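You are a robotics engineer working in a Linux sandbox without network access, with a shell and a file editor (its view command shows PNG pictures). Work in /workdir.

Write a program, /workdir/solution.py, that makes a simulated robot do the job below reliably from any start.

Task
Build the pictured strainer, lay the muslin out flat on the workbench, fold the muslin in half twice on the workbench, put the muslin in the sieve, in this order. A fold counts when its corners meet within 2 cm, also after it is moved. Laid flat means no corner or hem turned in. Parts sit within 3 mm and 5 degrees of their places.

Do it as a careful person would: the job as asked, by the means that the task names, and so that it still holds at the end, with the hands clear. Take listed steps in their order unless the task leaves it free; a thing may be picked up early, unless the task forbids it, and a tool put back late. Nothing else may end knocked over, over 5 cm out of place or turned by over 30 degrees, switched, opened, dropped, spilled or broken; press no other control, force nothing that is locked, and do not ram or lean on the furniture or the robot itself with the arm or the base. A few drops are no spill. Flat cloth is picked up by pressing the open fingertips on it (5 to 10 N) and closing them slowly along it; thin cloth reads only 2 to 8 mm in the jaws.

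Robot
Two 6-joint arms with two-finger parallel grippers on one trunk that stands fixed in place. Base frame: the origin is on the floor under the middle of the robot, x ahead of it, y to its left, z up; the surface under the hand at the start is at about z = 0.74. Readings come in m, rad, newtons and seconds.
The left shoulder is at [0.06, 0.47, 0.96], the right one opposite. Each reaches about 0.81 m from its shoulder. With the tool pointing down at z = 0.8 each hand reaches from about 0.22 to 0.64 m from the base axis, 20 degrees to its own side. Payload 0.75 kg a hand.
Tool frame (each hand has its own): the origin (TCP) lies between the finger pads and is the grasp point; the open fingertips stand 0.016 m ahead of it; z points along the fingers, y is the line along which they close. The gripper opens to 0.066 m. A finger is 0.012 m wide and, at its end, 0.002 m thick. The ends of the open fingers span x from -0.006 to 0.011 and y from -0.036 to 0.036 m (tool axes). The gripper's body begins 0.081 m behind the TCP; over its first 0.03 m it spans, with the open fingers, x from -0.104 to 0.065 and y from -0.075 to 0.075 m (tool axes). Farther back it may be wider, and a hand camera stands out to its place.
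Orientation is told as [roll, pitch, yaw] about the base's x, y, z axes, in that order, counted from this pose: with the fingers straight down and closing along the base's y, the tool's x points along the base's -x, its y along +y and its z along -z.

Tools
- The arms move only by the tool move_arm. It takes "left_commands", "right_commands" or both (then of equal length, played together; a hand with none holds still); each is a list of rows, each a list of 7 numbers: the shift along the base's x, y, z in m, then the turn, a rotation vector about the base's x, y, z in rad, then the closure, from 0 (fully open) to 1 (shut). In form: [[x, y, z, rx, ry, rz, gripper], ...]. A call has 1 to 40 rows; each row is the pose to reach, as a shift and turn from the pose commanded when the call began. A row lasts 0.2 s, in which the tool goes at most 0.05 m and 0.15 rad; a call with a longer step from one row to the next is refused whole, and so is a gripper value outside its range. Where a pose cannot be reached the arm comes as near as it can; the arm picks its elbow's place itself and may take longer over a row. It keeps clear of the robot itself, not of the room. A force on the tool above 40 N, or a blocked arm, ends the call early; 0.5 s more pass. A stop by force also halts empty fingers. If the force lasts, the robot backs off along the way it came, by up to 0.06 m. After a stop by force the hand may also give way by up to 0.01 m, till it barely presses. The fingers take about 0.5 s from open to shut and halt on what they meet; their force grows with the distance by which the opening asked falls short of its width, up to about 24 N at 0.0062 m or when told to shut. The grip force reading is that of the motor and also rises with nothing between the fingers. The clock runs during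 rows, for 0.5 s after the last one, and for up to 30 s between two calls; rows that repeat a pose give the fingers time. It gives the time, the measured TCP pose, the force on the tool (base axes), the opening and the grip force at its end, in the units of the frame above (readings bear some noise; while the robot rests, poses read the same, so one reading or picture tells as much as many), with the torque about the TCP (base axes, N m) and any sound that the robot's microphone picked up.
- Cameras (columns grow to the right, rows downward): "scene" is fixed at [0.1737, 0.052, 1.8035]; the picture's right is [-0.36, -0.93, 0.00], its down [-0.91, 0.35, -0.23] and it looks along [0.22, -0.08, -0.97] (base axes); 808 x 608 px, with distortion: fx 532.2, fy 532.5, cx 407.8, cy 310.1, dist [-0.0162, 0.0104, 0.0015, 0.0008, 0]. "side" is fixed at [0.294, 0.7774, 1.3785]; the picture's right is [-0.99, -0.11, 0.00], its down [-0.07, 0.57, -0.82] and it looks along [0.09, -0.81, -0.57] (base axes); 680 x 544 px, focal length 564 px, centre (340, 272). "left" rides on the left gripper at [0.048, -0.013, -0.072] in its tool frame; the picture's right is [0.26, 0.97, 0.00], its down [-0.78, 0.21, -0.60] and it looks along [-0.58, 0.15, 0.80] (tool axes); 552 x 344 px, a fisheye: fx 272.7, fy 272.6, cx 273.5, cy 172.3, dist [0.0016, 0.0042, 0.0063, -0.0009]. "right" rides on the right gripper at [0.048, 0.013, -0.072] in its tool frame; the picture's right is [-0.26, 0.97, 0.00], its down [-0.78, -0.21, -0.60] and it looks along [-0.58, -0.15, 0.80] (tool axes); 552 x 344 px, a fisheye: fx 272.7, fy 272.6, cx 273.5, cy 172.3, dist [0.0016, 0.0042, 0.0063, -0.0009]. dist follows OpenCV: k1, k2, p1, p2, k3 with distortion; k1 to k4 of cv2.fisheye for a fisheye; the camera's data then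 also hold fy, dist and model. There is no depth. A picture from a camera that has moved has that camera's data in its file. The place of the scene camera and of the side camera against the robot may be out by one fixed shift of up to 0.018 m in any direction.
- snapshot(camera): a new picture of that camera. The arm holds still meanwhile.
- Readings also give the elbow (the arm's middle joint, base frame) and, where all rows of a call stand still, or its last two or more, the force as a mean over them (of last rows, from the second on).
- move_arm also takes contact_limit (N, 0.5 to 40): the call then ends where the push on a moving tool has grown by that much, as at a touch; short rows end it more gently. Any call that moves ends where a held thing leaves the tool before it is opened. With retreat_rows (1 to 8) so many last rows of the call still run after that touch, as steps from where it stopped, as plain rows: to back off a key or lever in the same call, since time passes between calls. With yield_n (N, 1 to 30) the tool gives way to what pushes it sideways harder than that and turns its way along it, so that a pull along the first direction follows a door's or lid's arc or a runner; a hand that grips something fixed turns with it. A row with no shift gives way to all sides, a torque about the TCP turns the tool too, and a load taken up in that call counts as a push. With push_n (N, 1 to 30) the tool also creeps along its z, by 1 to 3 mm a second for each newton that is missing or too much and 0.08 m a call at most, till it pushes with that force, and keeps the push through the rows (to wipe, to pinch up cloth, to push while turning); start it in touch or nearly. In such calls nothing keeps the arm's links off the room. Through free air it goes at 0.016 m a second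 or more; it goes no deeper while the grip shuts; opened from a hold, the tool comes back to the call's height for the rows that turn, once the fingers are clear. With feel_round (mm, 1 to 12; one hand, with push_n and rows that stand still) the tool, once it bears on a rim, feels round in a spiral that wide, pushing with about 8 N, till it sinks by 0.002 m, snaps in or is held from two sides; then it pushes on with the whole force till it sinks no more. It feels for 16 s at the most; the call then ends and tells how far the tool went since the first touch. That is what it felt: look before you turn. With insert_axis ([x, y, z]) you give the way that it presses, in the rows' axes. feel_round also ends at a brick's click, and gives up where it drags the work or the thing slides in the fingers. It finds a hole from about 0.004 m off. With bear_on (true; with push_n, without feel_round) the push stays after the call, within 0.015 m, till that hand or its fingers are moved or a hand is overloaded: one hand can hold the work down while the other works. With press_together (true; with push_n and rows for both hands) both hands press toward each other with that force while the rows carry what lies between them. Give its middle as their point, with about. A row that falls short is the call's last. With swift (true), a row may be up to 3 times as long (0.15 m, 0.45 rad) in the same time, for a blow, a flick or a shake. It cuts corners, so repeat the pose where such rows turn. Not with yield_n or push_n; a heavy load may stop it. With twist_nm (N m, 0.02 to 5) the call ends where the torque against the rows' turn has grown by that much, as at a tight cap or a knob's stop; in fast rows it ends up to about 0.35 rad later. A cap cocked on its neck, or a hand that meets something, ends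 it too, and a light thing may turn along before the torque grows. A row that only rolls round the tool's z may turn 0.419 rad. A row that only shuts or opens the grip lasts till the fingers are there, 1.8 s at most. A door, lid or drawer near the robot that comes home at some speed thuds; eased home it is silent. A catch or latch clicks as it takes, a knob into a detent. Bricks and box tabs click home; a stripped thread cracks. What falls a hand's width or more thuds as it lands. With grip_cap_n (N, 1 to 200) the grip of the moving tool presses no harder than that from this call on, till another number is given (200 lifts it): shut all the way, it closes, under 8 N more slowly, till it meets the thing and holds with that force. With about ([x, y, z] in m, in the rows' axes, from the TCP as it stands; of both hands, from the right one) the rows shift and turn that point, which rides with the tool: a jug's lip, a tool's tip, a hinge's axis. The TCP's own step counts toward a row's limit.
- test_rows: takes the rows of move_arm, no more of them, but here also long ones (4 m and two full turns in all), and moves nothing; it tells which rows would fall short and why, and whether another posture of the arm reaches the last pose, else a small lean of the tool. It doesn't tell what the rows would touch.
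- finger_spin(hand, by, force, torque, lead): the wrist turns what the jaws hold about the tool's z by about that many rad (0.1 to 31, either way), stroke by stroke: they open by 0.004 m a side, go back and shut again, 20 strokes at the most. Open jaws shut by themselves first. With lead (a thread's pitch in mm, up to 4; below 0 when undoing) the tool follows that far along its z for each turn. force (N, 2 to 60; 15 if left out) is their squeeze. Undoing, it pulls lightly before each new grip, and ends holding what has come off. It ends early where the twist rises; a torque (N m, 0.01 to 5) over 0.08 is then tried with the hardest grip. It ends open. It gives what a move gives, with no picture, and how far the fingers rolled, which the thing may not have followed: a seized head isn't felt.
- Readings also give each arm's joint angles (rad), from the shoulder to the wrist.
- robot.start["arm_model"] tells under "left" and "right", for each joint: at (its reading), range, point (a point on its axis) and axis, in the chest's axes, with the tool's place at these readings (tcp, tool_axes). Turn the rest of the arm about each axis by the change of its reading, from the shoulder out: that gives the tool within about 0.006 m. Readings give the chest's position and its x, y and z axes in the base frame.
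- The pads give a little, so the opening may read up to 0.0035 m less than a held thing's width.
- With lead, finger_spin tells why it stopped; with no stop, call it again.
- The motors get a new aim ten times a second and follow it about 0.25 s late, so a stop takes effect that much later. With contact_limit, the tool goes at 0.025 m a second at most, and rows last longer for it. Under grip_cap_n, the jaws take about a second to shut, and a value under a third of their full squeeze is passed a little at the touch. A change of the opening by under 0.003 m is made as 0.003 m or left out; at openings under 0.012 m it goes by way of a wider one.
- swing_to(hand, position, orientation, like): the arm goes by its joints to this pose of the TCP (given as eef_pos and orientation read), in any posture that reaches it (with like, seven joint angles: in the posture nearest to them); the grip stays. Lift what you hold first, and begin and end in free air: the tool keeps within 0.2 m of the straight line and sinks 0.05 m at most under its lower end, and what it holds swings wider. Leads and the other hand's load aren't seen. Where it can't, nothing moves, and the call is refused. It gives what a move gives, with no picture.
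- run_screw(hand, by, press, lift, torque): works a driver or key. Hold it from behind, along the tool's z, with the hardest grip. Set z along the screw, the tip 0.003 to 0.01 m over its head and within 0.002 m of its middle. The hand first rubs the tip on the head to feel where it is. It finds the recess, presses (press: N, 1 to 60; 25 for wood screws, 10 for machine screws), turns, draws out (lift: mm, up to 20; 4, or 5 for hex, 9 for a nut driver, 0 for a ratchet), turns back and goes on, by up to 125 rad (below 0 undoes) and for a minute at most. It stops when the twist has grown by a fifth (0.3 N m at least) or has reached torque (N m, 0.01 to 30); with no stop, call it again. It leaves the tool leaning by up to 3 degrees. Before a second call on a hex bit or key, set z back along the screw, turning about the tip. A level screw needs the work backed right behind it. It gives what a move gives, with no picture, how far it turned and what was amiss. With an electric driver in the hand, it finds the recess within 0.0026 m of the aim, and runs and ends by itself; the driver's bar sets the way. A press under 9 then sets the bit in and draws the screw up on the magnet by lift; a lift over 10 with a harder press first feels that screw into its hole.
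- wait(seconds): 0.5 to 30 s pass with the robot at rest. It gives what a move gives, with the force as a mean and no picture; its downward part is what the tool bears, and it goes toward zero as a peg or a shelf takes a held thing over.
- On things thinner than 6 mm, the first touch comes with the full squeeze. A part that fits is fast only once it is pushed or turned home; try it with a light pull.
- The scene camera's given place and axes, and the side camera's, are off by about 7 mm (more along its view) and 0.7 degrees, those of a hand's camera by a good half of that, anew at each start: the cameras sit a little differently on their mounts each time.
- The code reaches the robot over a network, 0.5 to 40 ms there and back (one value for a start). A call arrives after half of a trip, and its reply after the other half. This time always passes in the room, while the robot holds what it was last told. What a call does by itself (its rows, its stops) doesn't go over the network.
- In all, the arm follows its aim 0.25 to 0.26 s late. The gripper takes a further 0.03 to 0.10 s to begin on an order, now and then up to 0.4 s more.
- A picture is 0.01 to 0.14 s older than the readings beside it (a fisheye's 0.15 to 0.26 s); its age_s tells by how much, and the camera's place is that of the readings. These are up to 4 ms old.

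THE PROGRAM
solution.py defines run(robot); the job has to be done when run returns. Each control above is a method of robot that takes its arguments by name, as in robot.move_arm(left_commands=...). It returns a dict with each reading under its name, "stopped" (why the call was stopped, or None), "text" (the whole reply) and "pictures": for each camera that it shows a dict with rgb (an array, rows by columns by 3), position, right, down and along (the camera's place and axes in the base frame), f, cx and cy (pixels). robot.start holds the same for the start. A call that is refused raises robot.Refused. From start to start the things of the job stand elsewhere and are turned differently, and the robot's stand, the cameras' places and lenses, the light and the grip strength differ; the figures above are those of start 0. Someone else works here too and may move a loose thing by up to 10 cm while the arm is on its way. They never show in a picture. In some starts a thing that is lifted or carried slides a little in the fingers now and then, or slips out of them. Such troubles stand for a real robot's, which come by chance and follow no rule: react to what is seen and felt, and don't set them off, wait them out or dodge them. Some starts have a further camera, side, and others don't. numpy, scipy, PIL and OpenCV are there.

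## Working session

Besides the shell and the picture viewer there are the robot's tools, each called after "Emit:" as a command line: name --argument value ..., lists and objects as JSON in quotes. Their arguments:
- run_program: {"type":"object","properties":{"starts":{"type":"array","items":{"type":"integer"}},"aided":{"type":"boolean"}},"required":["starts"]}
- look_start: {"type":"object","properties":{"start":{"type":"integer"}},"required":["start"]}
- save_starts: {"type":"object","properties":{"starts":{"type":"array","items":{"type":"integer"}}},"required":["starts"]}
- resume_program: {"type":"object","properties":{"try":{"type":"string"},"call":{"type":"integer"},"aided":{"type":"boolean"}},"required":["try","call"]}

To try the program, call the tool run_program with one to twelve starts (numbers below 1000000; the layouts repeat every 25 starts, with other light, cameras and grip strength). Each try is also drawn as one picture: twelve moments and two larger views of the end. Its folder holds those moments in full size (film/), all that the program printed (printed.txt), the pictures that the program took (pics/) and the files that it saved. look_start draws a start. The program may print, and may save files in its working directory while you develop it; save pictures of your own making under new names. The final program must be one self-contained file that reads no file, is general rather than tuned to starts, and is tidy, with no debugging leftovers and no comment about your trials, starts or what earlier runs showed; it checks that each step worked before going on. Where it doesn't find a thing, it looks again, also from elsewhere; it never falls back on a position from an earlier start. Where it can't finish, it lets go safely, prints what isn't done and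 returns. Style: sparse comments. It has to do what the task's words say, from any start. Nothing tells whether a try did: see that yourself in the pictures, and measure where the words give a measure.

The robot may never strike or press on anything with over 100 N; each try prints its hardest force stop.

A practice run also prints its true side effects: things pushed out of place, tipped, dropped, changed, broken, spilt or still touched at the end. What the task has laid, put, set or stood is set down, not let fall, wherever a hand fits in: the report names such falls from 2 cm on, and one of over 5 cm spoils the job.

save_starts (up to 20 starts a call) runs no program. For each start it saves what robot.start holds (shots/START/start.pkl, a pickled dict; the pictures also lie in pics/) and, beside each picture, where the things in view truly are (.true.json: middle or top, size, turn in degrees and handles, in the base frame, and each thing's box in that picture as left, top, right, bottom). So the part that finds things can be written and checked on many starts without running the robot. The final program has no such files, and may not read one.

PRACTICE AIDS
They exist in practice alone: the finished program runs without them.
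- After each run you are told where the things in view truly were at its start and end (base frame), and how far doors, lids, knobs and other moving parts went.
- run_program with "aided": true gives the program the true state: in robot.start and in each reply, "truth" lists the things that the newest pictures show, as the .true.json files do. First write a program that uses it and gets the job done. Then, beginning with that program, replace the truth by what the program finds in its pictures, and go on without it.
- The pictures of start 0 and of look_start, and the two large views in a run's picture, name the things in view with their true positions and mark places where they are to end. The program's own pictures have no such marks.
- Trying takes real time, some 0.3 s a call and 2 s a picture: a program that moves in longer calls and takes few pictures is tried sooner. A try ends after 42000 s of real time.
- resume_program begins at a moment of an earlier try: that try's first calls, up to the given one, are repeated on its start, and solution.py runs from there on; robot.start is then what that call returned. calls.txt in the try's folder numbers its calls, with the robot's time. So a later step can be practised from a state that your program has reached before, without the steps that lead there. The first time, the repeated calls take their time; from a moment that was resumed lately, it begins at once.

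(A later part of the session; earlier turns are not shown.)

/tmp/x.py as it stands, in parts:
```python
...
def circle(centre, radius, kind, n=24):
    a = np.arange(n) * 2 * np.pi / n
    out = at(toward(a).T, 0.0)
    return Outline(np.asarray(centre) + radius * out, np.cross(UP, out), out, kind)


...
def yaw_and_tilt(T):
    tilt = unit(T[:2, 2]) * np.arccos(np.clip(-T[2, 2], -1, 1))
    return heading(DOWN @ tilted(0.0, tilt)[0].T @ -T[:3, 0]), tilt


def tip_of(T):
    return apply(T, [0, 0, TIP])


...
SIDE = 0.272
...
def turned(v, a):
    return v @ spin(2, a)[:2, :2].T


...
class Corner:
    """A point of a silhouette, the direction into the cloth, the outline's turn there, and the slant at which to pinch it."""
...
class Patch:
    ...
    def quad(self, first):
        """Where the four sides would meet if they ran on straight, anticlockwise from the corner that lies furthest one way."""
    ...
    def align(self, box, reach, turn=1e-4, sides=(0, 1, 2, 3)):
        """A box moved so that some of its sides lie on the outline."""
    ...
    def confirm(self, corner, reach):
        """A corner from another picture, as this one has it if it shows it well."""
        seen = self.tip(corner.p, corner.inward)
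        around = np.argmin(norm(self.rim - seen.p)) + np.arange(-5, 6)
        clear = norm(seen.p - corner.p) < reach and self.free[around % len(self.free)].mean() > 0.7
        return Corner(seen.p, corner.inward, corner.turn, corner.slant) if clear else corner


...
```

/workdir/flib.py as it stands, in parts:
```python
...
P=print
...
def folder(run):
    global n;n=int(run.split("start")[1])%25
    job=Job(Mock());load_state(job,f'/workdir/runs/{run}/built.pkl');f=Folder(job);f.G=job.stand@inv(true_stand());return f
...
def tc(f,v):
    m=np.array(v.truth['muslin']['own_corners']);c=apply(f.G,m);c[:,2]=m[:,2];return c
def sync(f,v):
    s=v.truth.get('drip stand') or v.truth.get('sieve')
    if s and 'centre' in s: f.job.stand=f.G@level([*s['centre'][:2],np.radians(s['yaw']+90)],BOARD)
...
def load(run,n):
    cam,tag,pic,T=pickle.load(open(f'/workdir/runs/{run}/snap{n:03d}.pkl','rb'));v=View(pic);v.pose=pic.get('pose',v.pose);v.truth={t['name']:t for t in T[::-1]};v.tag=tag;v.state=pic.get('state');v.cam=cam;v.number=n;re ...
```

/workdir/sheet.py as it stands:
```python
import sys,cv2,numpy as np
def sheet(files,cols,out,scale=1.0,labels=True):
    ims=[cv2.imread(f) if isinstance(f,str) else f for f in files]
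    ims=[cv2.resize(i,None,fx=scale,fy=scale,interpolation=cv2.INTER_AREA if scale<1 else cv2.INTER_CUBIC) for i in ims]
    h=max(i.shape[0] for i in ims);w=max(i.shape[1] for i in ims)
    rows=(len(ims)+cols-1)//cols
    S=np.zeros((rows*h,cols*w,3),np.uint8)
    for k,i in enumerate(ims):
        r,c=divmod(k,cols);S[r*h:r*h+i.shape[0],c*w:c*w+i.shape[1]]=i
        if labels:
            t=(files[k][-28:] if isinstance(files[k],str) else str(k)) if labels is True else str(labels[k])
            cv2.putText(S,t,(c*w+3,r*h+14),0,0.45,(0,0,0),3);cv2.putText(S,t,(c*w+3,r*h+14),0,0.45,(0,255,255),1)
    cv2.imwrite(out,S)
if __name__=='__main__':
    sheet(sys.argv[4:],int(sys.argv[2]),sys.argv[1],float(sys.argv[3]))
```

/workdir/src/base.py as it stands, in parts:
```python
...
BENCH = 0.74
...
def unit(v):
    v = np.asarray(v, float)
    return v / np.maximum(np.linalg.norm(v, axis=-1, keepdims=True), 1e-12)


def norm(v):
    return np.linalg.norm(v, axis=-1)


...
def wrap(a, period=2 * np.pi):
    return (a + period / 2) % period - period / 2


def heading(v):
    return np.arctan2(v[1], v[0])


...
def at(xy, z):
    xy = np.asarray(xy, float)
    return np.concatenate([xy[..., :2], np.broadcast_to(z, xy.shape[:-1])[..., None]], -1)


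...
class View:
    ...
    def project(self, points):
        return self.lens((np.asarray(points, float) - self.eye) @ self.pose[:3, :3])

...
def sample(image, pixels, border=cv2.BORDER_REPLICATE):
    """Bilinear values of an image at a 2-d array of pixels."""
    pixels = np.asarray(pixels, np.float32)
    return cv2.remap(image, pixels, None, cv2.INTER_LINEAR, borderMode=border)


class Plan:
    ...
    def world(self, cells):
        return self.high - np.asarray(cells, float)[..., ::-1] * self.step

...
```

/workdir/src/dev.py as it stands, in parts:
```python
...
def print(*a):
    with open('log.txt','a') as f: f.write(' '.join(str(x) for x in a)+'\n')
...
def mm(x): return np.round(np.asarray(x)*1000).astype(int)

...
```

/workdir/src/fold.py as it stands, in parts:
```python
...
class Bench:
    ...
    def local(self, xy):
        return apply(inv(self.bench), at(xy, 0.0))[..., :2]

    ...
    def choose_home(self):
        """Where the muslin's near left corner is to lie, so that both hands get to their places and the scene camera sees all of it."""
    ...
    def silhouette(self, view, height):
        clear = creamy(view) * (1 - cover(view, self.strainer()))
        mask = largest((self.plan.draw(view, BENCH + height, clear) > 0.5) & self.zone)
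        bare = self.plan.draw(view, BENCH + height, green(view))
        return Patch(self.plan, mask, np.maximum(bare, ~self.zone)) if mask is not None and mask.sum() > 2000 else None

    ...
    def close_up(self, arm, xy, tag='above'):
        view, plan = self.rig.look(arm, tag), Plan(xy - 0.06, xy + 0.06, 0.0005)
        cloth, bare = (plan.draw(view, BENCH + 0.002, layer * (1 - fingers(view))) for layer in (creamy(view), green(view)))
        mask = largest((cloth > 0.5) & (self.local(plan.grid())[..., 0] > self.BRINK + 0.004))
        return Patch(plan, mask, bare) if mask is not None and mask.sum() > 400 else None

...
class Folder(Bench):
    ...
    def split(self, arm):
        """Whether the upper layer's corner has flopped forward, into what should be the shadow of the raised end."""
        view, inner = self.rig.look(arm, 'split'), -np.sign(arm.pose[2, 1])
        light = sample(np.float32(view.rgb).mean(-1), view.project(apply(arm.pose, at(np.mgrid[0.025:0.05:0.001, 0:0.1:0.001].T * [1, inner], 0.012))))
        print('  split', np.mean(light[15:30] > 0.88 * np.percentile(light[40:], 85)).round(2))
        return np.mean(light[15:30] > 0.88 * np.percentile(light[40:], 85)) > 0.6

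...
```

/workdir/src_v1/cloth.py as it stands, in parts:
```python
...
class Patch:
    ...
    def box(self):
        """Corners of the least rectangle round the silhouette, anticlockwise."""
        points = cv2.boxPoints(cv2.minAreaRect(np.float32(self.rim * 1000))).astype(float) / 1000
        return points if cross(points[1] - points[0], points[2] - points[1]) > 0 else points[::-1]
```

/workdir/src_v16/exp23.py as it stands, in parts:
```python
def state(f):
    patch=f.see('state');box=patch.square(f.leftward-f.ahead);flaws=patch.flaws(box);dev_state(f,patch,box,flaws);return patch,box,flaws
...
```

View /workdir/v/a.png

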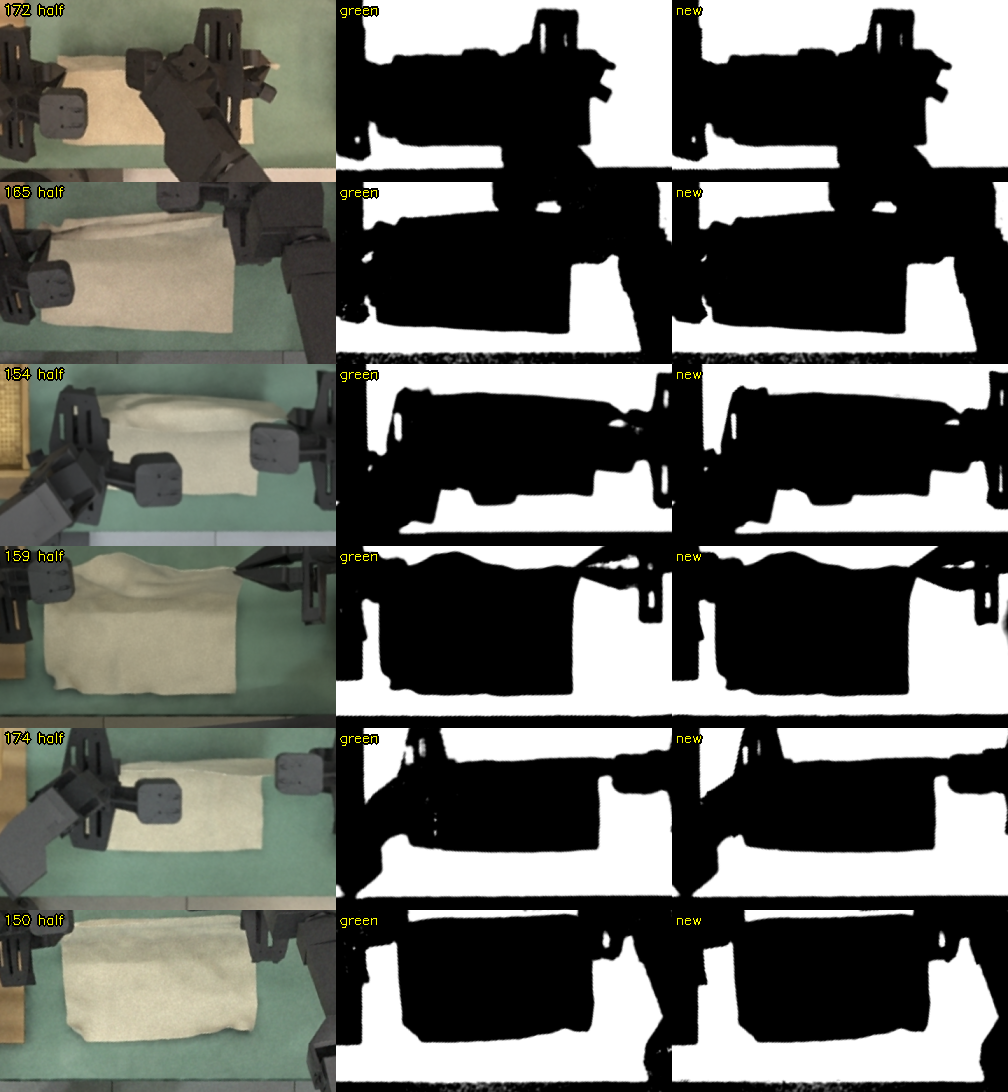

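```bash
cd /workdir && cat > t105.py <<'EOF'
from flib import *
ims=[];lab=[]
for r,k in [('084_start172',101),('084_start172',99),('084_start172',172),('084_start165',97),('084_start154',184),('084_start154',101)]:
    f=self=folder(r);v=load(r,k);sync(f,v);f.home=f.choose_home();width=SIDE
    goal = self.berth + np.array([[0, 0], [width, 0], [width, 0.1], [0, 0.1]]) @ [-self.leftward, self.ahead]
    patch=f.silhouette(v,.003);hem=patch.align(goal,.04,.04,(3,0,1))
    u,w=np.mgrid[.0:-.26:-.001,-.08:-.56:-.001];W=f.world(np.stack([u,w],-1));im=sample(v.rgb,v.project(at(W,BENCH+.003)))[...,::-1].copy()
    def px(c): a,b=f.local(c[:2]);return int((-.08-b)*1000),int(-a*1000)
    for p,fr in zip(patch.rim,patch.free): cv2.circle(im,px(p),0,(0,255,255) if fr else (0,0,255),-1)
    cv2.polylines(im,[np.array([px(c) for c in hem])],True,(255,0,0),1);cv2.polylines(im,[np.array([px(c) for c in goal])],True,(255,255,255),1)
    ims.append(im);lab.append(r[9:]+' %d'%k)
sheet(ims,3,'/workdir/v/a.png',1,lab)
EOF
python3 t105.py; grep -i "force on the tool" runs/084_start{159,151,174,166}/calls.txt | cut -c1-260 | head -8; sed -n 3,5p runs/084_start159/calls.txt | cut -c1-200
```

```text
3 4.2 s snapshot
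4 7.7 s move_arm
5 7.7 s snapshot
```

View /workdir/v/a.png

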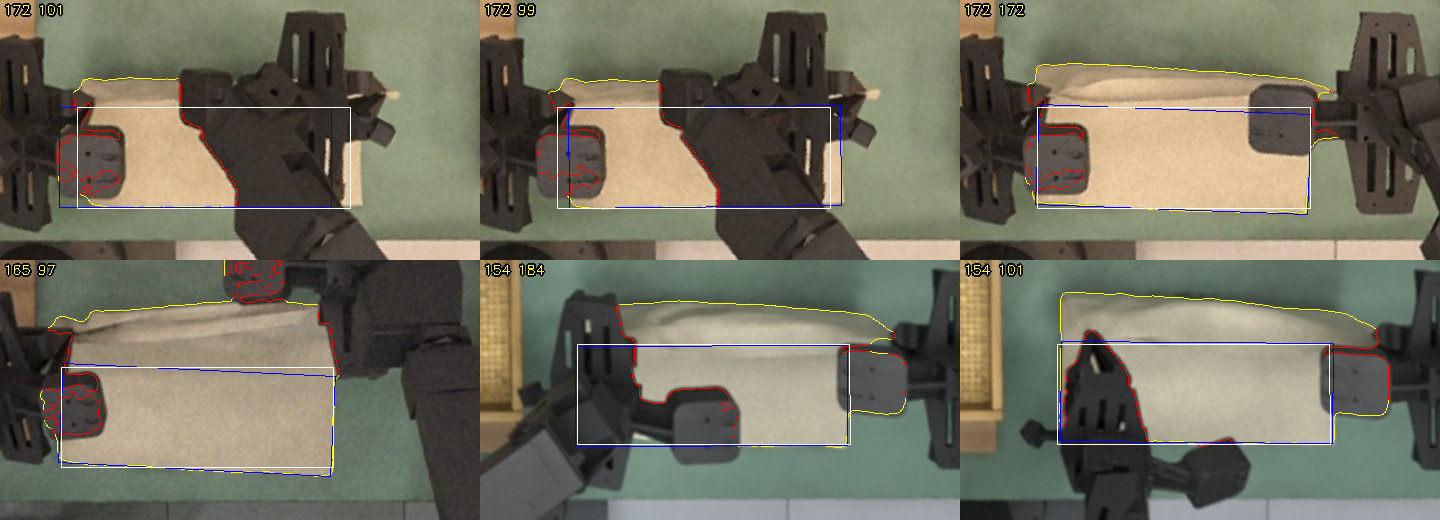

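```bash
cd /workdir && cat > t106.py <<'EOF'
import glob,re,sys,numpy as np
np.set_printoptions(linewidth=200,suppress=True,precision=1)
def nums(s): return [int(x) for x in re.findall(r'-?\d+',s)]
R={}
for d in sorted(glob.glob('runs/0[789]*_start*')):
    if d[5:8] not in sys.argv[1:]: continue
    for s in open(d+'/log.txt'):
        t=s.split()[0] if s.split() else ''
        if t in('RAW2','COMB','WIPED','FOLD2','END'):
            n=nums(s[len(t):]);p=np.vstack([[0,0],np.reshape(n[3:9],(3,2))]).astype(float)
            a=0 if t in('RAW2','END') else np.pi/4
            ax=np.array([[np.sin(a),-np.cos(a)],[np.cos(a),np.sin(a)]])
            if n[-3]<45: R.setdefault(t,[]).append(np.c_[(p-np.median(p,0))@ax.T,np.array(n[9:13])-(143 if t=='END' else 0)])
for t,x in R.items():
    x=np.array(x);print(t,len(x),'mean',*x.mean(0),'sd',*x.std(0))
EOF
python3 t106.py 078 083 084; grep -n "def cover" -A12 src/*.py | head -16 | cut -d- -f3-
```

```text
RAW2 30 mean [ 0.3 -2.4  2.7] [ 0.3 -2.1  5.5] [-3.5  0.8 10.6] [ 5.2  4.2 22.3] sd [3.3 4.6 3.1] [4.  7.6 3.5] [5.7 5.7 7.5] [7.3 4.2 7.7]
COMB 32 mean [-1.1  0.9  1.9] [-1.2  0.   3.8] [-2.9  0.9  7.3] [ 5.7  0.9 13.2] sd [3.6 5.  1.6] [3.6 6.5 3. ] [5.1 4.9 5.2] [4.9 4.6 6.1]
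WIPED 31 mean [0.1 2.  1.5] [-0.5  0.6  3.1] [-2.9  0.7  5.6] [ 2.8 -0.9 10. ] sd [3.7 5.2 1.1] [3.6 6.9 2.4] [5.1 4.5 3.8] [3.1 3.2 4.1]
FOLD2 29 mean [-0.1  1.   1.5] [-1.2  1.7  3.2] [-2.9  0.9  5.5] [ 4.  -1.6 10.6] sd [3.8 5.2 1. ] [2.9 6.2 2.3] [5.  4.3 3.9] [2.8 3.6 4.4]
END 21 mean [ 1.3 -0.4  1.7] [-1.8  3.1  3.3] [-1.7  0.8  7. ] [ 4.4 -0.6 11.7] sd [3.7 6.7 1.6] [2.7 6.  2.3] [4.7 3.2 5.1] [3.5 4.2 4.9]
src/parts.py:101:def cover(view, points, mask=None):
    """Adds the hull of some points to a mask."""
    mask = np.zeros((view.h, view.w), np.uint8) if mask is None else mask
    hull = cv2.convexHull(np.clip(view.project(points), -3000, 3000).astype(np.int32))
    cv2.fillConvexPoly(mask, hull, 1)
    cv2.polylines(mask, [hull], True, 1, 5)
    return mask


def leg_hull(T):
    return apply(T, np.vstack([circle(z * UP, LEG_RADIUS + 0.001, STEP, 12).points for z in (0, 0.06, LEG)]))
```

```bash
cd /workdir && cat > t107.py <<'EOF'
from flib import *
np.set_printoptions(linewidth=200,suppress=True,precision=1)
rows=[]
for d in sorted(glob.glob('runs/0[789]*_start*')):
    if d[5:8] not in sys.argv[1:]: continue
    r=d[5:];L=[l.strip() for l in open(d+'/log.txt')];f=folder(r)
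    for i,s in enumerate(L):
        if not s.startswith('RAW1'): continue
        n=nums(s[4:]);k=n[-1]
        try: v=load(r,k+1)
        except: continue
        if v.tag!='folded': continue
        sync(f,v);patch=f.silhouette(v,.005);box=patch.quad(f.leftward-f.ahead);c=tc(f,v)
        along=unit(box[2]-box[3]);away=turned(along,np.pi/2)
        left=c[np.argsort(c[:,:2]@along)[:2]];o=(f.local(left[1,:2])-f.local(left[0,:2]))*1000
        if norm(o-n[1:3])>norm(-o-n[1:3]): left=left[::-1]
        b=left[0,:2]
        def fold_at(p):
            x=(patch.rim-p)@along;y=(patch.rim-p)@away;return np.median(y[(x>.01)&(x<.05)&(y>.07)])
        def hem_at(p):
            x=(patch.rim-p)@along;y=(patch.rim-p)@away;return np.median(y[(x>.04)&(x<.08)&(y<.06)])
        h=load(r,k-2);a=f.left;f.rig.look=lambda *a,h=h:h
        near=f.close_up(a,b+.02*unit(along+away));t=Corner(b,unit(along+away));t2=near.confirm(t,.03) if near else t
        j=next((j for j in range(i,len(L)) if L[j].startswith('state')),len(L));F=next((x for x in L[i:j] if x.startswith('FOLD2')),'')
        fin=(nums(F[5:])[3]+nums(F[5:])[4])*.707 if F else np.nan
        rows.append([fold_at(b)*1000,hem_at(b)*1000,(t2.p-b)@away*1000 if t2 is not t else np.nan,n[1],n[6],fin])
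        if F or d[5:8]=='084': P(r[:3],r[9:],k,np.array(rows[-1]))
R=np.array(rows);R=R[~np.isnan(R[:,5])]
for cols in ([0],[3],[0,3],[0,3,4],[0,1],[1]):
    A=np.c_[R[:,cols],np.ones(len(R))];x=np.linalg.lstsq(A,R[:,5],rcond=None)[0];P(cols,x.round(2).tolist(),(A@x-R[:,5]).std().round(1))
P(R[:,5].std())
EOF
python3 t107.py 078 083 084 | tr -s ' '
```

```text
078 100 108 [138.7 0.1 -0.3 23. 2. 12.7]
078 101 126 [122.6 -7.6 nan -7. 5. 0. ]
078 103 110 [121.2 -9.8 nan -1. 6. -0.7]
078 106 118 [138.5 -0.3 6.1 15. 2. 14.1]
078 109 113 [128.9 -4.5 0.3 10. 21. 1.4]
078 113 121 [128.3 -5.5 0.6 -5. 11. 1.4]
078 115 99 [129.2 -5.7 nan 13. 2. 1.4]
078 119 129 [124.2 -3. -4.2 -3. 7. -4.9]
078 120 136 [134.4 -6.2 nan 8. 7. 14.8]
078 122 102 [120.2 -11.4 nan -9. 14. -7.1]
083 127 113 [134.6 -4.1 nan 2. 10. 2.8]
083 132 113 [116.1 -23.2 -0.6 -18. 1. -19.8]
083 133 133 [124. -15.9 0.9 -7. 7. -11.3]
083 139 129 [123. -17.2 nan -6. 8. 0.7]
083 142 112 [119.5 -7.3 3.3 -4. 9. -10.6]
083 146 104 [134.6 -4.4 0.8 4. 11. 4.2]
083 148 144 [128.9 0.1 2.2 7. 4. 7.1]
084 150 121 [123.8 -6.3 4.4 -19. 8. nan]
084 150 178 [135.1 -1.4 nan 2. 2. 4.2]
084 150 268 [120.4 -19.2 nan 24. 13. nan]
084 151 116 [126.9 -3. 1.5 9. 3. nan]
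084 151 161 [130.3 -2.8 3.4 -2. 9. 0.7]
084 153 115 [127.6 -7. 0.2 -4. 9. 0.7]
084 153 213 [131.7 -6.7 nan 6. 15. 3.5]
084 154 108 [121.1 -8.5 nan -7. 10. nan]
084 154 163 [115. -15. nan 0. 27. nan]
084 154 191 [119. -15.7 nan -11. 20. -9.2]
084 156 107 [127.8 -7.1 3.9 -3. 9. nan]
084 156 142 [126.8 -4.1 nan -1. 1. nan]
084 156 169 [134. -1. nan 2. 6. 4.9]
084 159 115 [113.9 -7.8 1.6 8. 2. nan]
084 159 199 [111. -28.6 -5. -20. 1. nan]
084 159 227 [115.7 -11.6 -2.7 13. 16. nan]
084 159 254 [121.9 -11.6 4.2 5. 2. nan]
084 163 107 [134.3 -4.8 2.2 12. 7. 5.7]
084 163 192 [132.7 -3.8 -0.3 10. 10. 12. ]
084 165 104 [123.8 -7.4 nan -9. 3. -24. ]
084 165 179 [132.5 -1.4 nan 6. 18. 3.5]
084 166 103 [122.1 -12.3 nan -2. 4. nan]
084 166 128 [134. -3.7 nan 4. 7. 2.8]
084 166 249 [140. 9.8 nan 39. 1. nan]
084 169 101 [118.3 -18. -3.8 -2. 3. nan]
084 169 128 [122.1 -12.2 -0.6 -2. 1. nan]
084 169 155 [123.3 -10.2 -0.8 -4. 3. nan]
084 169 194 [121.5 -11.4 -2.1 0. 2. nan]
084 169 231 [119.6 -8.8 9.7 5. 1. nan]
084 169 256 [121.6 -5.2 -2.2 -1. 1. nan]
084 172 108 [122. -7.6 nan -7. 11. nan]
084 172 151 [128.8 -0.4 nan 5. 1. nan]
084 172 179 [137.1 -1.9 2. 7. 15. 8.5]
084 174 118 [121.8 -3.4 7.3 4. 2. nan]
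084 174 153 [122.6 -3.9 2. -1. 17. nan]
084 174 201 [135.6 -1.6 nan 10. 1. nan]
084 174 240 [126.6 -6.5 nan 0. 3. 1.4]
[0] [1.15, -147.82] 5.2
[3] [0.82, -0.52] 5.2
[0, 3] [0.62, 0.46, -79.98] 4.7
[0, 3, 4] [0.62, 0.46, 0.11, -80.72] 4.7
[0, 1] [1.05, 0.15, -133.99] 5.2
[1] [1.08, 7.56] 6.6
8.843625210662575
```

```bash
cd /workdir && cat > t108.py <<'EOF'
from flib import *
np.set_printoptions(linewidth=200,suppress=True,precision=0)
rows=[]
for d in sorted(glob.glob('runs/0[789]*_start*')):
    if d[5:8] not in sys.argv[1:]: continue
    r=d[5:];L=[l.strip() for l in open(d+'/log.txt')];f=folder(r)
    for i,s in enumerate(L):
        if not s.startswith('RAW1'): continue
        n=nums(s[4:]);k=n[-1]
        try: v=load(r,k+1)
        except: continue
        if v.tag!='folded': continue
        def last(k): return next((x for x in L[:i][::-1] if x.startswith(k)),'')
        sync(f,v);patch=f.silhouette(v,.005);box=patch.quad(f.leftward-f.ahead);c=tc(f,v)
        along=unit(box[2]-box[3]);away=turned(along,np.pi/2);ax=np.array([away,along])
        idx=np.argsort(c[:,:2]@along)[:2];o=(f.local(c[idx[1],:2])-f.local(c[idx[0],:2]))*1000
        if norm(o-n[1:3])>norm(-o-n[1:3]): idx=idx[::-1]
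        b=c[idx[0],:2]
        x=(patch.rim-b)@along;y=(patch.rim-b)@away;W=np.median(y[(x>.01)&(x<.05)&(y>.07)])
        out=[]
        for j in (6,4,2):
            h=load(r,k-j);a=f.left;f.rig.look=lambda *a,h=h:h;bb=tc(f,h)[idx[0],:2] if 'muslin' in h.truth else b
            near=f.close_up(a,bb+.02*unit(along+away));t=Corner(bb,unit(along+away));t2=near.confirm(t,.03) if near else t
            out.append('%d,%d'%tuple(mm(ax@(t2.p-bb))) if t2 is not t else '-')
        T=h.state['left']['pose'];yaw,tilt=yaw_and_tilt(T);top=tc(f,h)[idx[1]]
        pl=[x for x in L[:i] if x.startswith('pinch') and ' l' in x][-1]
        P(r[9:],k,pl[6:14],'seen',*[f'{o:6}' for o in out],'hand',mm(ax@(tip_of(T)[:2]-b)),mm(tip_of(T)[2]-BENCH),'top-hand',mm(ax@(top-tip_of(T))[:2]),mm(top[2]-BENCH),'yaw',round(np.degrees(wrap(yaw-heading(away)))),'W',mm(W),'r1',n[1])
EOF
python3 t108.py 084 | tr -s ' ' | sed 's/\[ /[/g'
```

```text
150 121 H0 l2.0 seen 1,0 0,2 0,0 hand [28 12] 11 top-hand [1 -15] 12 yaw -97 W 124 r1 -19
150 178 H0 l8.2 seen - 2,3 - hand [23 14] 14 top-hand [-1 -8] 6 yaw -93 W 135 r1 2
150 268 H0 l8.3 seen - - - hand [40 9] 9 top-hand [11 -20] 12 yaw -97 W 120 r1 24
151 116 H0 l2.1 seen - -1,2 -1,3 hand [19 12] 13 top-hand [-1 -14] 17 yaw -85 W 127 r1 9
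151 161 H1 l2.1 seen - 0,2 1,2 hand [22 15] 8 top-hand [-5 -25] 7 yaw -79 W 130 r1 -2
153 115 H0 l1.7 seen - -5,-6 - hand [14 9] 9 top-hand [3 -1] 15 yaw -82 W 128 r1 -4
153 213 H0 l1.7 seen - -4,-4 - hand [13 3] 13 top-hand [4 1] 17 yaw -85 W 132 r1 6
154 108 H0 l1.8 seen - - - hand [10 8] 14 top-hand [4 -10] 14 yaw -92 W 121 r1 -7
154 163 H0 l2.1 seen - - - hand [15 8] 9 top-hand [4 -6] 29 yaw -93 W 115 r1 0
154 191 H0 l1.8 seen - - - hand [2 8] 14 top-hand [5 -7] 25 yaw -92 W 119 r1 -11
156 107 H0 l7.2 seen - -3,-2 -2,-2 hand [20 13] 15 top-hand [1 -12] 21 yaw -91 W 128 r1 -3
156 142 H0 l1.9 seen - -3,-2 - hand [16 9] 16 top-hand [2 -15] 11 yaw -92 W 127 r1 -1
156 169 H0 l1.6 seen - -3,-2 - hand [23 2] 14 top-hand [0 -12] 17 yaw -85 W 134 r1 2
159 115 H1 l1.6 seen - -2,-3 -2,-3 hand [22 14] 7 top-hand [-9 4] 1 yaw -92 W 114 r1 8
159 199 H0 l1.6 seen -3,-2 -2,-2 -2,-3 hand [14 15] 16 top-hand [4 -10] 22 yaw -99 W 111 r1 -20
159 227 H1 l1.6 seen - -3,-2 -2,-2 hand [22 14] 23 top-hand [-6 -7] 16 yaw -109 W 116 r1 13
159 254 H0 l1.6 seen -2,-2 -1,0 1,2 hand [24 5] 11 top-hand [1 -3] 8 yaw -95 W 122 r1 5
163 107 H0 l1.9 seen -3,2 -3,1 -2,1 hand [21 11] 5 top-hand [4 -14] 8 yaw -96 W 134 r1 12
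163 192 H0 l2.0 seen -4,4 -2,2 -1,1 hand [18 16] 6 top-hand [4 -9] 11 yaw -97 W 133 r1 10
165 104 H1 l1.8 seen - - - hand [26 21] 14 top-hand [-21 -27] 9 yaw -71 W 124 r1 -9
165 179 H0 l8.4 seen - 5,6 - hand [25 15] 14 top-hand [-4 -8] 23 yaw -83 W 132 r1 6
166 103 H0 l1.8 seen - - - hand [13 13] 11 top-hand [1 -12] 9 yaw -93 W 122 r1 -2
166 128 H0 l1.8 seen -1,1 - - hand [20 7] 8 top-hand [2 -6] 10 yaw -91 W 134 r1 4
166 249 H0 l1.6 seen -3,1 - - hand [40 20] 7 top-hand [4 -1] 1 yaw -106 W 140 r1 39
169 101 H0 l1.8 seen -3,-4 -4,-4 -3,-4 hand [13 5] 12 top-hand [2 -4] 10 yaw -96 W 118 r1 -2
169 128 H0 l1.8 seen -3,-3 -2,-2 -3,-4 hand [16 9] 11 top-hand [2 1] 9 yaw -95 W 122 r1 -2
169 155 H0 l2.1 seen -3,-4 -2,-4 -3,-6 hand [17 9] 11 top-hand [3 -5] 9 yaw -98 W 123 r1 -4
169 194 H0 l2.1 seen - -4,-4 -2,-3 hand [12 9] 14 top-hand [2 -1] 16 yaw -93 W 121 r1 0
169 231 H0 l2.1 seen - -2,-5 -2,-3 hand [22 15] 15 top-hand [5 -20] 13 yaw -101 W 120 r1 5
169 256 H0 l2.3 seen - -3,-6 -2,-5 hand [14 14] 16 top-hand [3 -15] 20 yaw -96 W 122 r1 -1
172 108 H0 l1.8 seen 0,0 0,0 - hand [14 -3] 12 top-hand [2 -11] 16 yaw -96 W 122 r1 -7
172 151 H0 l1.6 seen 0,0 2,2 - hand [25 11] 12 top-hand [1 -8] 8 yaw -101 W 129 r1 5
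172 179 H0 l2.1 seen 0,0 0,1 2,2 hand [25 9] 10 top-hand [1 -14] 28 yaw -94 W 137 r1 7
174 118 H0 l2.2 seen - -1,-2 - hand [23 16] 6 top-hand [1 -12] 4 yaw -97 W 122 r1 4
174 153 H0 l2.2 seen - 1,2 1,1 hand [17 22] 13 top-hand [0 10] 23 yaw -97 W 123 r1 -1
174 201 H0 l1.9 seen -2,1 - - hand [22 8] 9 top-hand [0 -8] 7 yaw -92 W 136 r1 10
174 240 H0 l2.2 seen - -1,-1 - hand [20 12] 24 top-hand [2 -7] 26 yaw -98 W 127 r1 0
```

```bash
cd /workdir && ls && wc -l src/*.py && cat src/dev.py | head -120
```

```text
__pycache__
bak_src.tgz
big.pkl
bl.sh
cl.sh
corners.npy
crops.py
devlib.py
e1.py
e2.py
ed.py
eg.sh
f2.sh
fake.py
fakestrip.py
first.py
fl.sh
flib.py
hands.py
heaps.pkl
last.sh
lastof.py
lg.sh
m3.sh
mk.sh
mock.py
mock2.py
mock3.py
mock3_all.py
mock3_one.py
mock3_stages.py
mock3_stages_old.py
pics
pv.py
queue.txt
raw.py
rl.sh
runs
sheet.py
shots
show.py
smoke.py
smokeb.py
solution.py
src
src_v1
src_v10
src_v11
src_v12
src_v13
src_v14
src_v15
src_v16
src_v2
src_v3
src_v4
src_v5
src_v6
src_v7
src_v8
src_v9
st.py
start0
states
strip.py
sum.py
sv.py
t100.py
t101.py
t102.py
t103.py
t104.py
t105.py
t106.py
t107.py
t108.py
t7.py
t80.py
t81.py
t82.py
t83.py
t84.py
t85.py
t86.py
t87.py
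t88.py
t89.py
t90.py
t91.py
t92.py
t93.py
t94.py
t95.py
t96.py
t97.py
t98.py
t99.py
tags.py
tr.py
tv.py
v
vv.py
zv.py
   276 src/arm.py
    62 src/arm0.py
   147 src/base.py
   445 src/build.py
   129 src/calib.py
   154 src/cloth.py
   204 src/dev.py
   177 src/edges.py
    34 src/exp1.py
    33 src/exp10.py
    16 src/exp11.py
    67 src/exp12.py
    31 src/exp13.py
    25 src/exp14.py
    68 src/exp15.py
    85 src/exp16.py
     5 src/exp17.py
    26 src/exp18.py
    27 src/exp19.py
    24 src/exp2.py
    16 src/exp20.py
    14 src/exp21.py
    30 src/exp22.py
    13 src/exp23.py
    27 src/exp24.py
    34 src/exp25.py
    10 src/exp26.py
    31 src/exp27.py
    26 src/exp28.py
    18 src/exp3.py
    17 src/exp30.py
    28 src/exp31.py
    16 src/exp4.py
    13 src/exp5.py
    20 src/exp6.py
     9 src/exp7.py
    67 src/exp8.py
    37 src/exp9.py
   850 src/fold.py
   464 src/fold_gather.py
   192 src/fold_old.py
   521 src/fold_roll.py
    54 src/job.py
    19 src/main.py
   192 src/parts.py
   171 src/reach.py
     1 src/var.py
  4925 total


import pickle, os
np.set_printoptions(linewidth=200, suppress=True, precision=4)
LOG=[]
KNOWN={}
def print(*a):
    with open('log.txt','a') as f: f.write(' '.join(str(x) for x in a)+'\n')
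def note_truth(T):
    legs=[t for t in T if t['name']=='bamboo leg']
    if legs: KNOWN['legs']=legs
    KNOWN.update({t['name']:t for t in T[::-1]})
_look=Rig.look
def look(self,arm=None,tag=''):
    name=arm.name if arm else 'scene'
    r=self.robot.snapshot(camera=name);T=r.get('truth') or []
    if not KNOWN: note_truth(self.robot.start.get('truth') or [])
    note_truth(T)
    view=View(r['pictures'][name])
    if arm: view.pose=arm.pose@arm.mount
    elif self.scene_pose is not None: view.pose=self.scene_pose
    import sys
    tag=tag or sys._getframe(1).f_code.co_name
    LOG.append(1);view.number=len(LOG);view.truth=T
    state={a.name:dict(pose=a.pose,q=a.q,errors=a.errors,mount=a.mount,width=a.width) for a in self.arms}
    pickle.dump((name,tag,dict(r['pictures'][name],pose=view.pose,state=state,calls=CALLS[0]),T),open('snap%03d.pkl'%len(LOG),'wb'))
    return view
Rig.look=look
def side(rig,tag=''):
    try: r=rig.robot.snapshot(camera='side')
    except rig.robot.Refused: return
    LOG.append(1);pickle.dump(('side',tag,r['pictures']['side'],r.get('truth') or []),open('snap%03d.pkl'%len(LOG),'wb'))
CALLS=[0]
_take=Rig.take
def take(self,reply):
    self.clock=reply['clock']
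    import re,sys
    where=[]
    fr=sys._getframe(1)
    while fr: where.append(fr.f_code.co_name);fr=fr.f_back
    where='<'.join(w for w in where if w not in('send','play','move','go','travel','run','<module>'))[:28]
    if reply['stopped']: print('   STOP',round(reply['clock'],1),where,reply['stopped'][8:52])
    for m in re.findall(r'(\w+) hand out of reach[^(]*\(([^)]*)',reply['text']): 
        if reply['clock']>DEV.get('short',0)+3: print('   SHORT',round(reply['clock'],1),where,m[0],m[1][:30])
        DEV['short']=reply['clock']
    return _take(self,reply)
Rig.take=take
def save_state(job,name='state.pkl'):
    pickle.dump(dict(arms={a.name:(a.errors,a.mount,a.nominal) for a in job.rig.arms},scene=job.rig.scene_pose,stand=job.stand,board=job.board,known=KNOWN),open(name,'wb'))
def load_state(job,name):
    d=pickle.load(open(name,'rb'))
    for a in job.rig.arms: a.errors,a.mount,a.nominal=d['arms'][a.name]
    job.rig.scene_pose,job.stand,job.board=d['scene'],d['stand'],d['board'];KNOWN.update(d['known'])
def true_stand():
    s=KNOWN['drip stand'];return level([*s['centre'][:2],np.radians(s['yaw']+90)],BOARD)
def dev_leg(b,view,corner):
    if 'legs' not in KNOWN: return ''
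    S=true_stand();want=np.array([corner[0]*.0875,corner[1]*.0875,SOCKET_FLOOR+LEG/2])
    d,t=min(((apply(inv(S),t['centre'])-want,t['tilt']) for t in KNOWN['legs']),key=lambda x:norm(x[0]))
    return 'TRUE',(d*1000).round(1),t
def dev_sieve(b,view):
    t=[t for t in view.truth if t['name']=='sieve' and 'centre' in t]
    if not t: return ''
    t=t[0];S=true_stand()
    return 'TRUE',(apply(inv(S),t['centre'])*1000).round(1),t['tilt'],wrap(t['yaw']-KNOWN['drip stand']['yaw'],90),t['foot_top_z']

def start_no():
    import re
    return int(re.search(r'start(\d+)',os.getcwd())[1])
def quick(job):
    name=f'/workdir/states/{start_no()}.pkl'
    if os.path.exists(name): load_state(job,name);job.park()
    else: job.calibrate();save_state(job)
def mus():
    m=KNOWN['muslin'];return np.array(m['own_corners']),m.get('lies_open')
def true_corners(f):
    G=f.job.stand@inv(true_stand());c=apply(G,mus()[0]);c[:,2]=mus()[0][:,2];return c
def try_build(job):
    job.calibrate();save_state(job)
    b=Builder(job)
    try: b.legs();b.sieve()
    except Failure as e:
        print('FAIL',e);job.rig.jaws({a:0.06 for a in job.rig.arms});job.park()
    save_state(job,'built.pkl')
    print('end',job.rig.clock)
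def mm(x): return np.round(np.asarray(x)*1000).astype(int)

import itertools
DEV={}
def ordered(f,box):
    c=true_corners(f);ways=[np.roll(c[::d],k,0) for d in (1,-1) for k in range(4)]
    return min(ways,key=lambda x:np.sum(np.minimum(norm(x[:,:2]-box),.15)))
def dev_pinch(f,grasps,how):
    for arm in grasps: f.rig.look(arm,'pinched')
    c=true_corners(f);name=[n+str(w.index(how)) for n,w in (('H',AT_HEM),('T',TOP_LAYER),('B',BOTH_LAYERS)) if how in w][0]
    print('  pinch',name,*[f'{a.name[0]}{a.width*1000:.1f} t{np.sort(mm(norm(c-a.tip)))[0]} s{np.degrees(f.grips[a].skew):.0f}' for a,(T,e) in grasps.items()],'#',len(LOG))
def dev_hang(f):
    f.rig.look(None,'hang');side(f.rig,'hang');c=true_corners(f);out=[]
    for a in f.rig.arms:
        i=np.argmin(norm(c-a.tip));b=min([(i+1)%4,(i-1)%4],key=lambda m:c[m,2]);out.append(norm(c[b]-a.tip))
    print('  hang',mm(out),'f',*[round(float(np.dot(a.force[:2],f.leftward))) for a in f.rig.arms])
def dev_state(f,patch,box,flaws):
    if f.rig.clock>DEV.get('limit',1e9)-50: raise Failure('time')
    if patch.area<.5*SIDE**2: return print('state',round(f.rig.clock),mus()[1],'#',len(LOG))
    c=ordered(f,box);d=norm(c[:,:2]-box-.004*unit(box.mean(0)-box))
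    print('state',round(f.rig.clock),mus()[1],*[f'{mm(x)}/{mm(y)}z{mm(p[2]-BENCH)}' for x,y,p in zip(flaws,d,c)],'at',mm(f.local(box[0])-f.local(f.home)),'#',len(LOG))
def dev_half(f,tips,flaws,leads):
    c=true_corners(f);low=c[np.argsort(c[:,2])[:2]];low=low[np.argsort(-low[:,1])];p=np.array([t.p for t in tips])
    print('  half',mm(flaws),'lead',mm(leads),'w',mm(f.local(p[0])-f.local(f.home))[1],'off',mm(f.local(low[:,:2])-f.local(p)).ravel(),'#',len(LOG))
    DEV['low']=[int(np.argmin(norm(c-p))) for p in low]
def dev_save(job): save_state(job)
def dev_tips(f,tag):
    _tips(f,tag)
    if f.rig.clock>DEV.get('limit',1e9) and tag in('raw1','raw2','comb','wiped','back'): raise Failure('time')
def _tips(f,tag):
    f.rig.look(None,tag);c=true_corners(f);a,b=DEV.get('low',(0,1));d=(b-a)%4;c=c[[a,(a-d)%4,(b+d)%4,b]];loc=f.local(c[:,:2])
    if tag.endswith('1'): print(tag.upper(),round(f.rig.clock),'L',mm(loc[1]-loc[0]),'R',mm(loc[2]-loc[3]),'z',mm(c[:,2]-BENCH),'#',len(LOG))
    else: print(tag.upper(),round(f.rig.clock),mm(loc[0]-f.local(f.home if tag!='end' else f.job.stand[:2,3])),*mm(loc[1:]-loc[0]),'z',mm(c[:,2]-BENCH),'gap',mm(norm(loc[:,None]-loc).max()),mm(norm(c[:,None]-c).max()),'#',len(LOG))
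def trace_build(*a):
    with open('build.txt','a') as f: f.write(' '.join(str(x) for x in a)+'\n')
```

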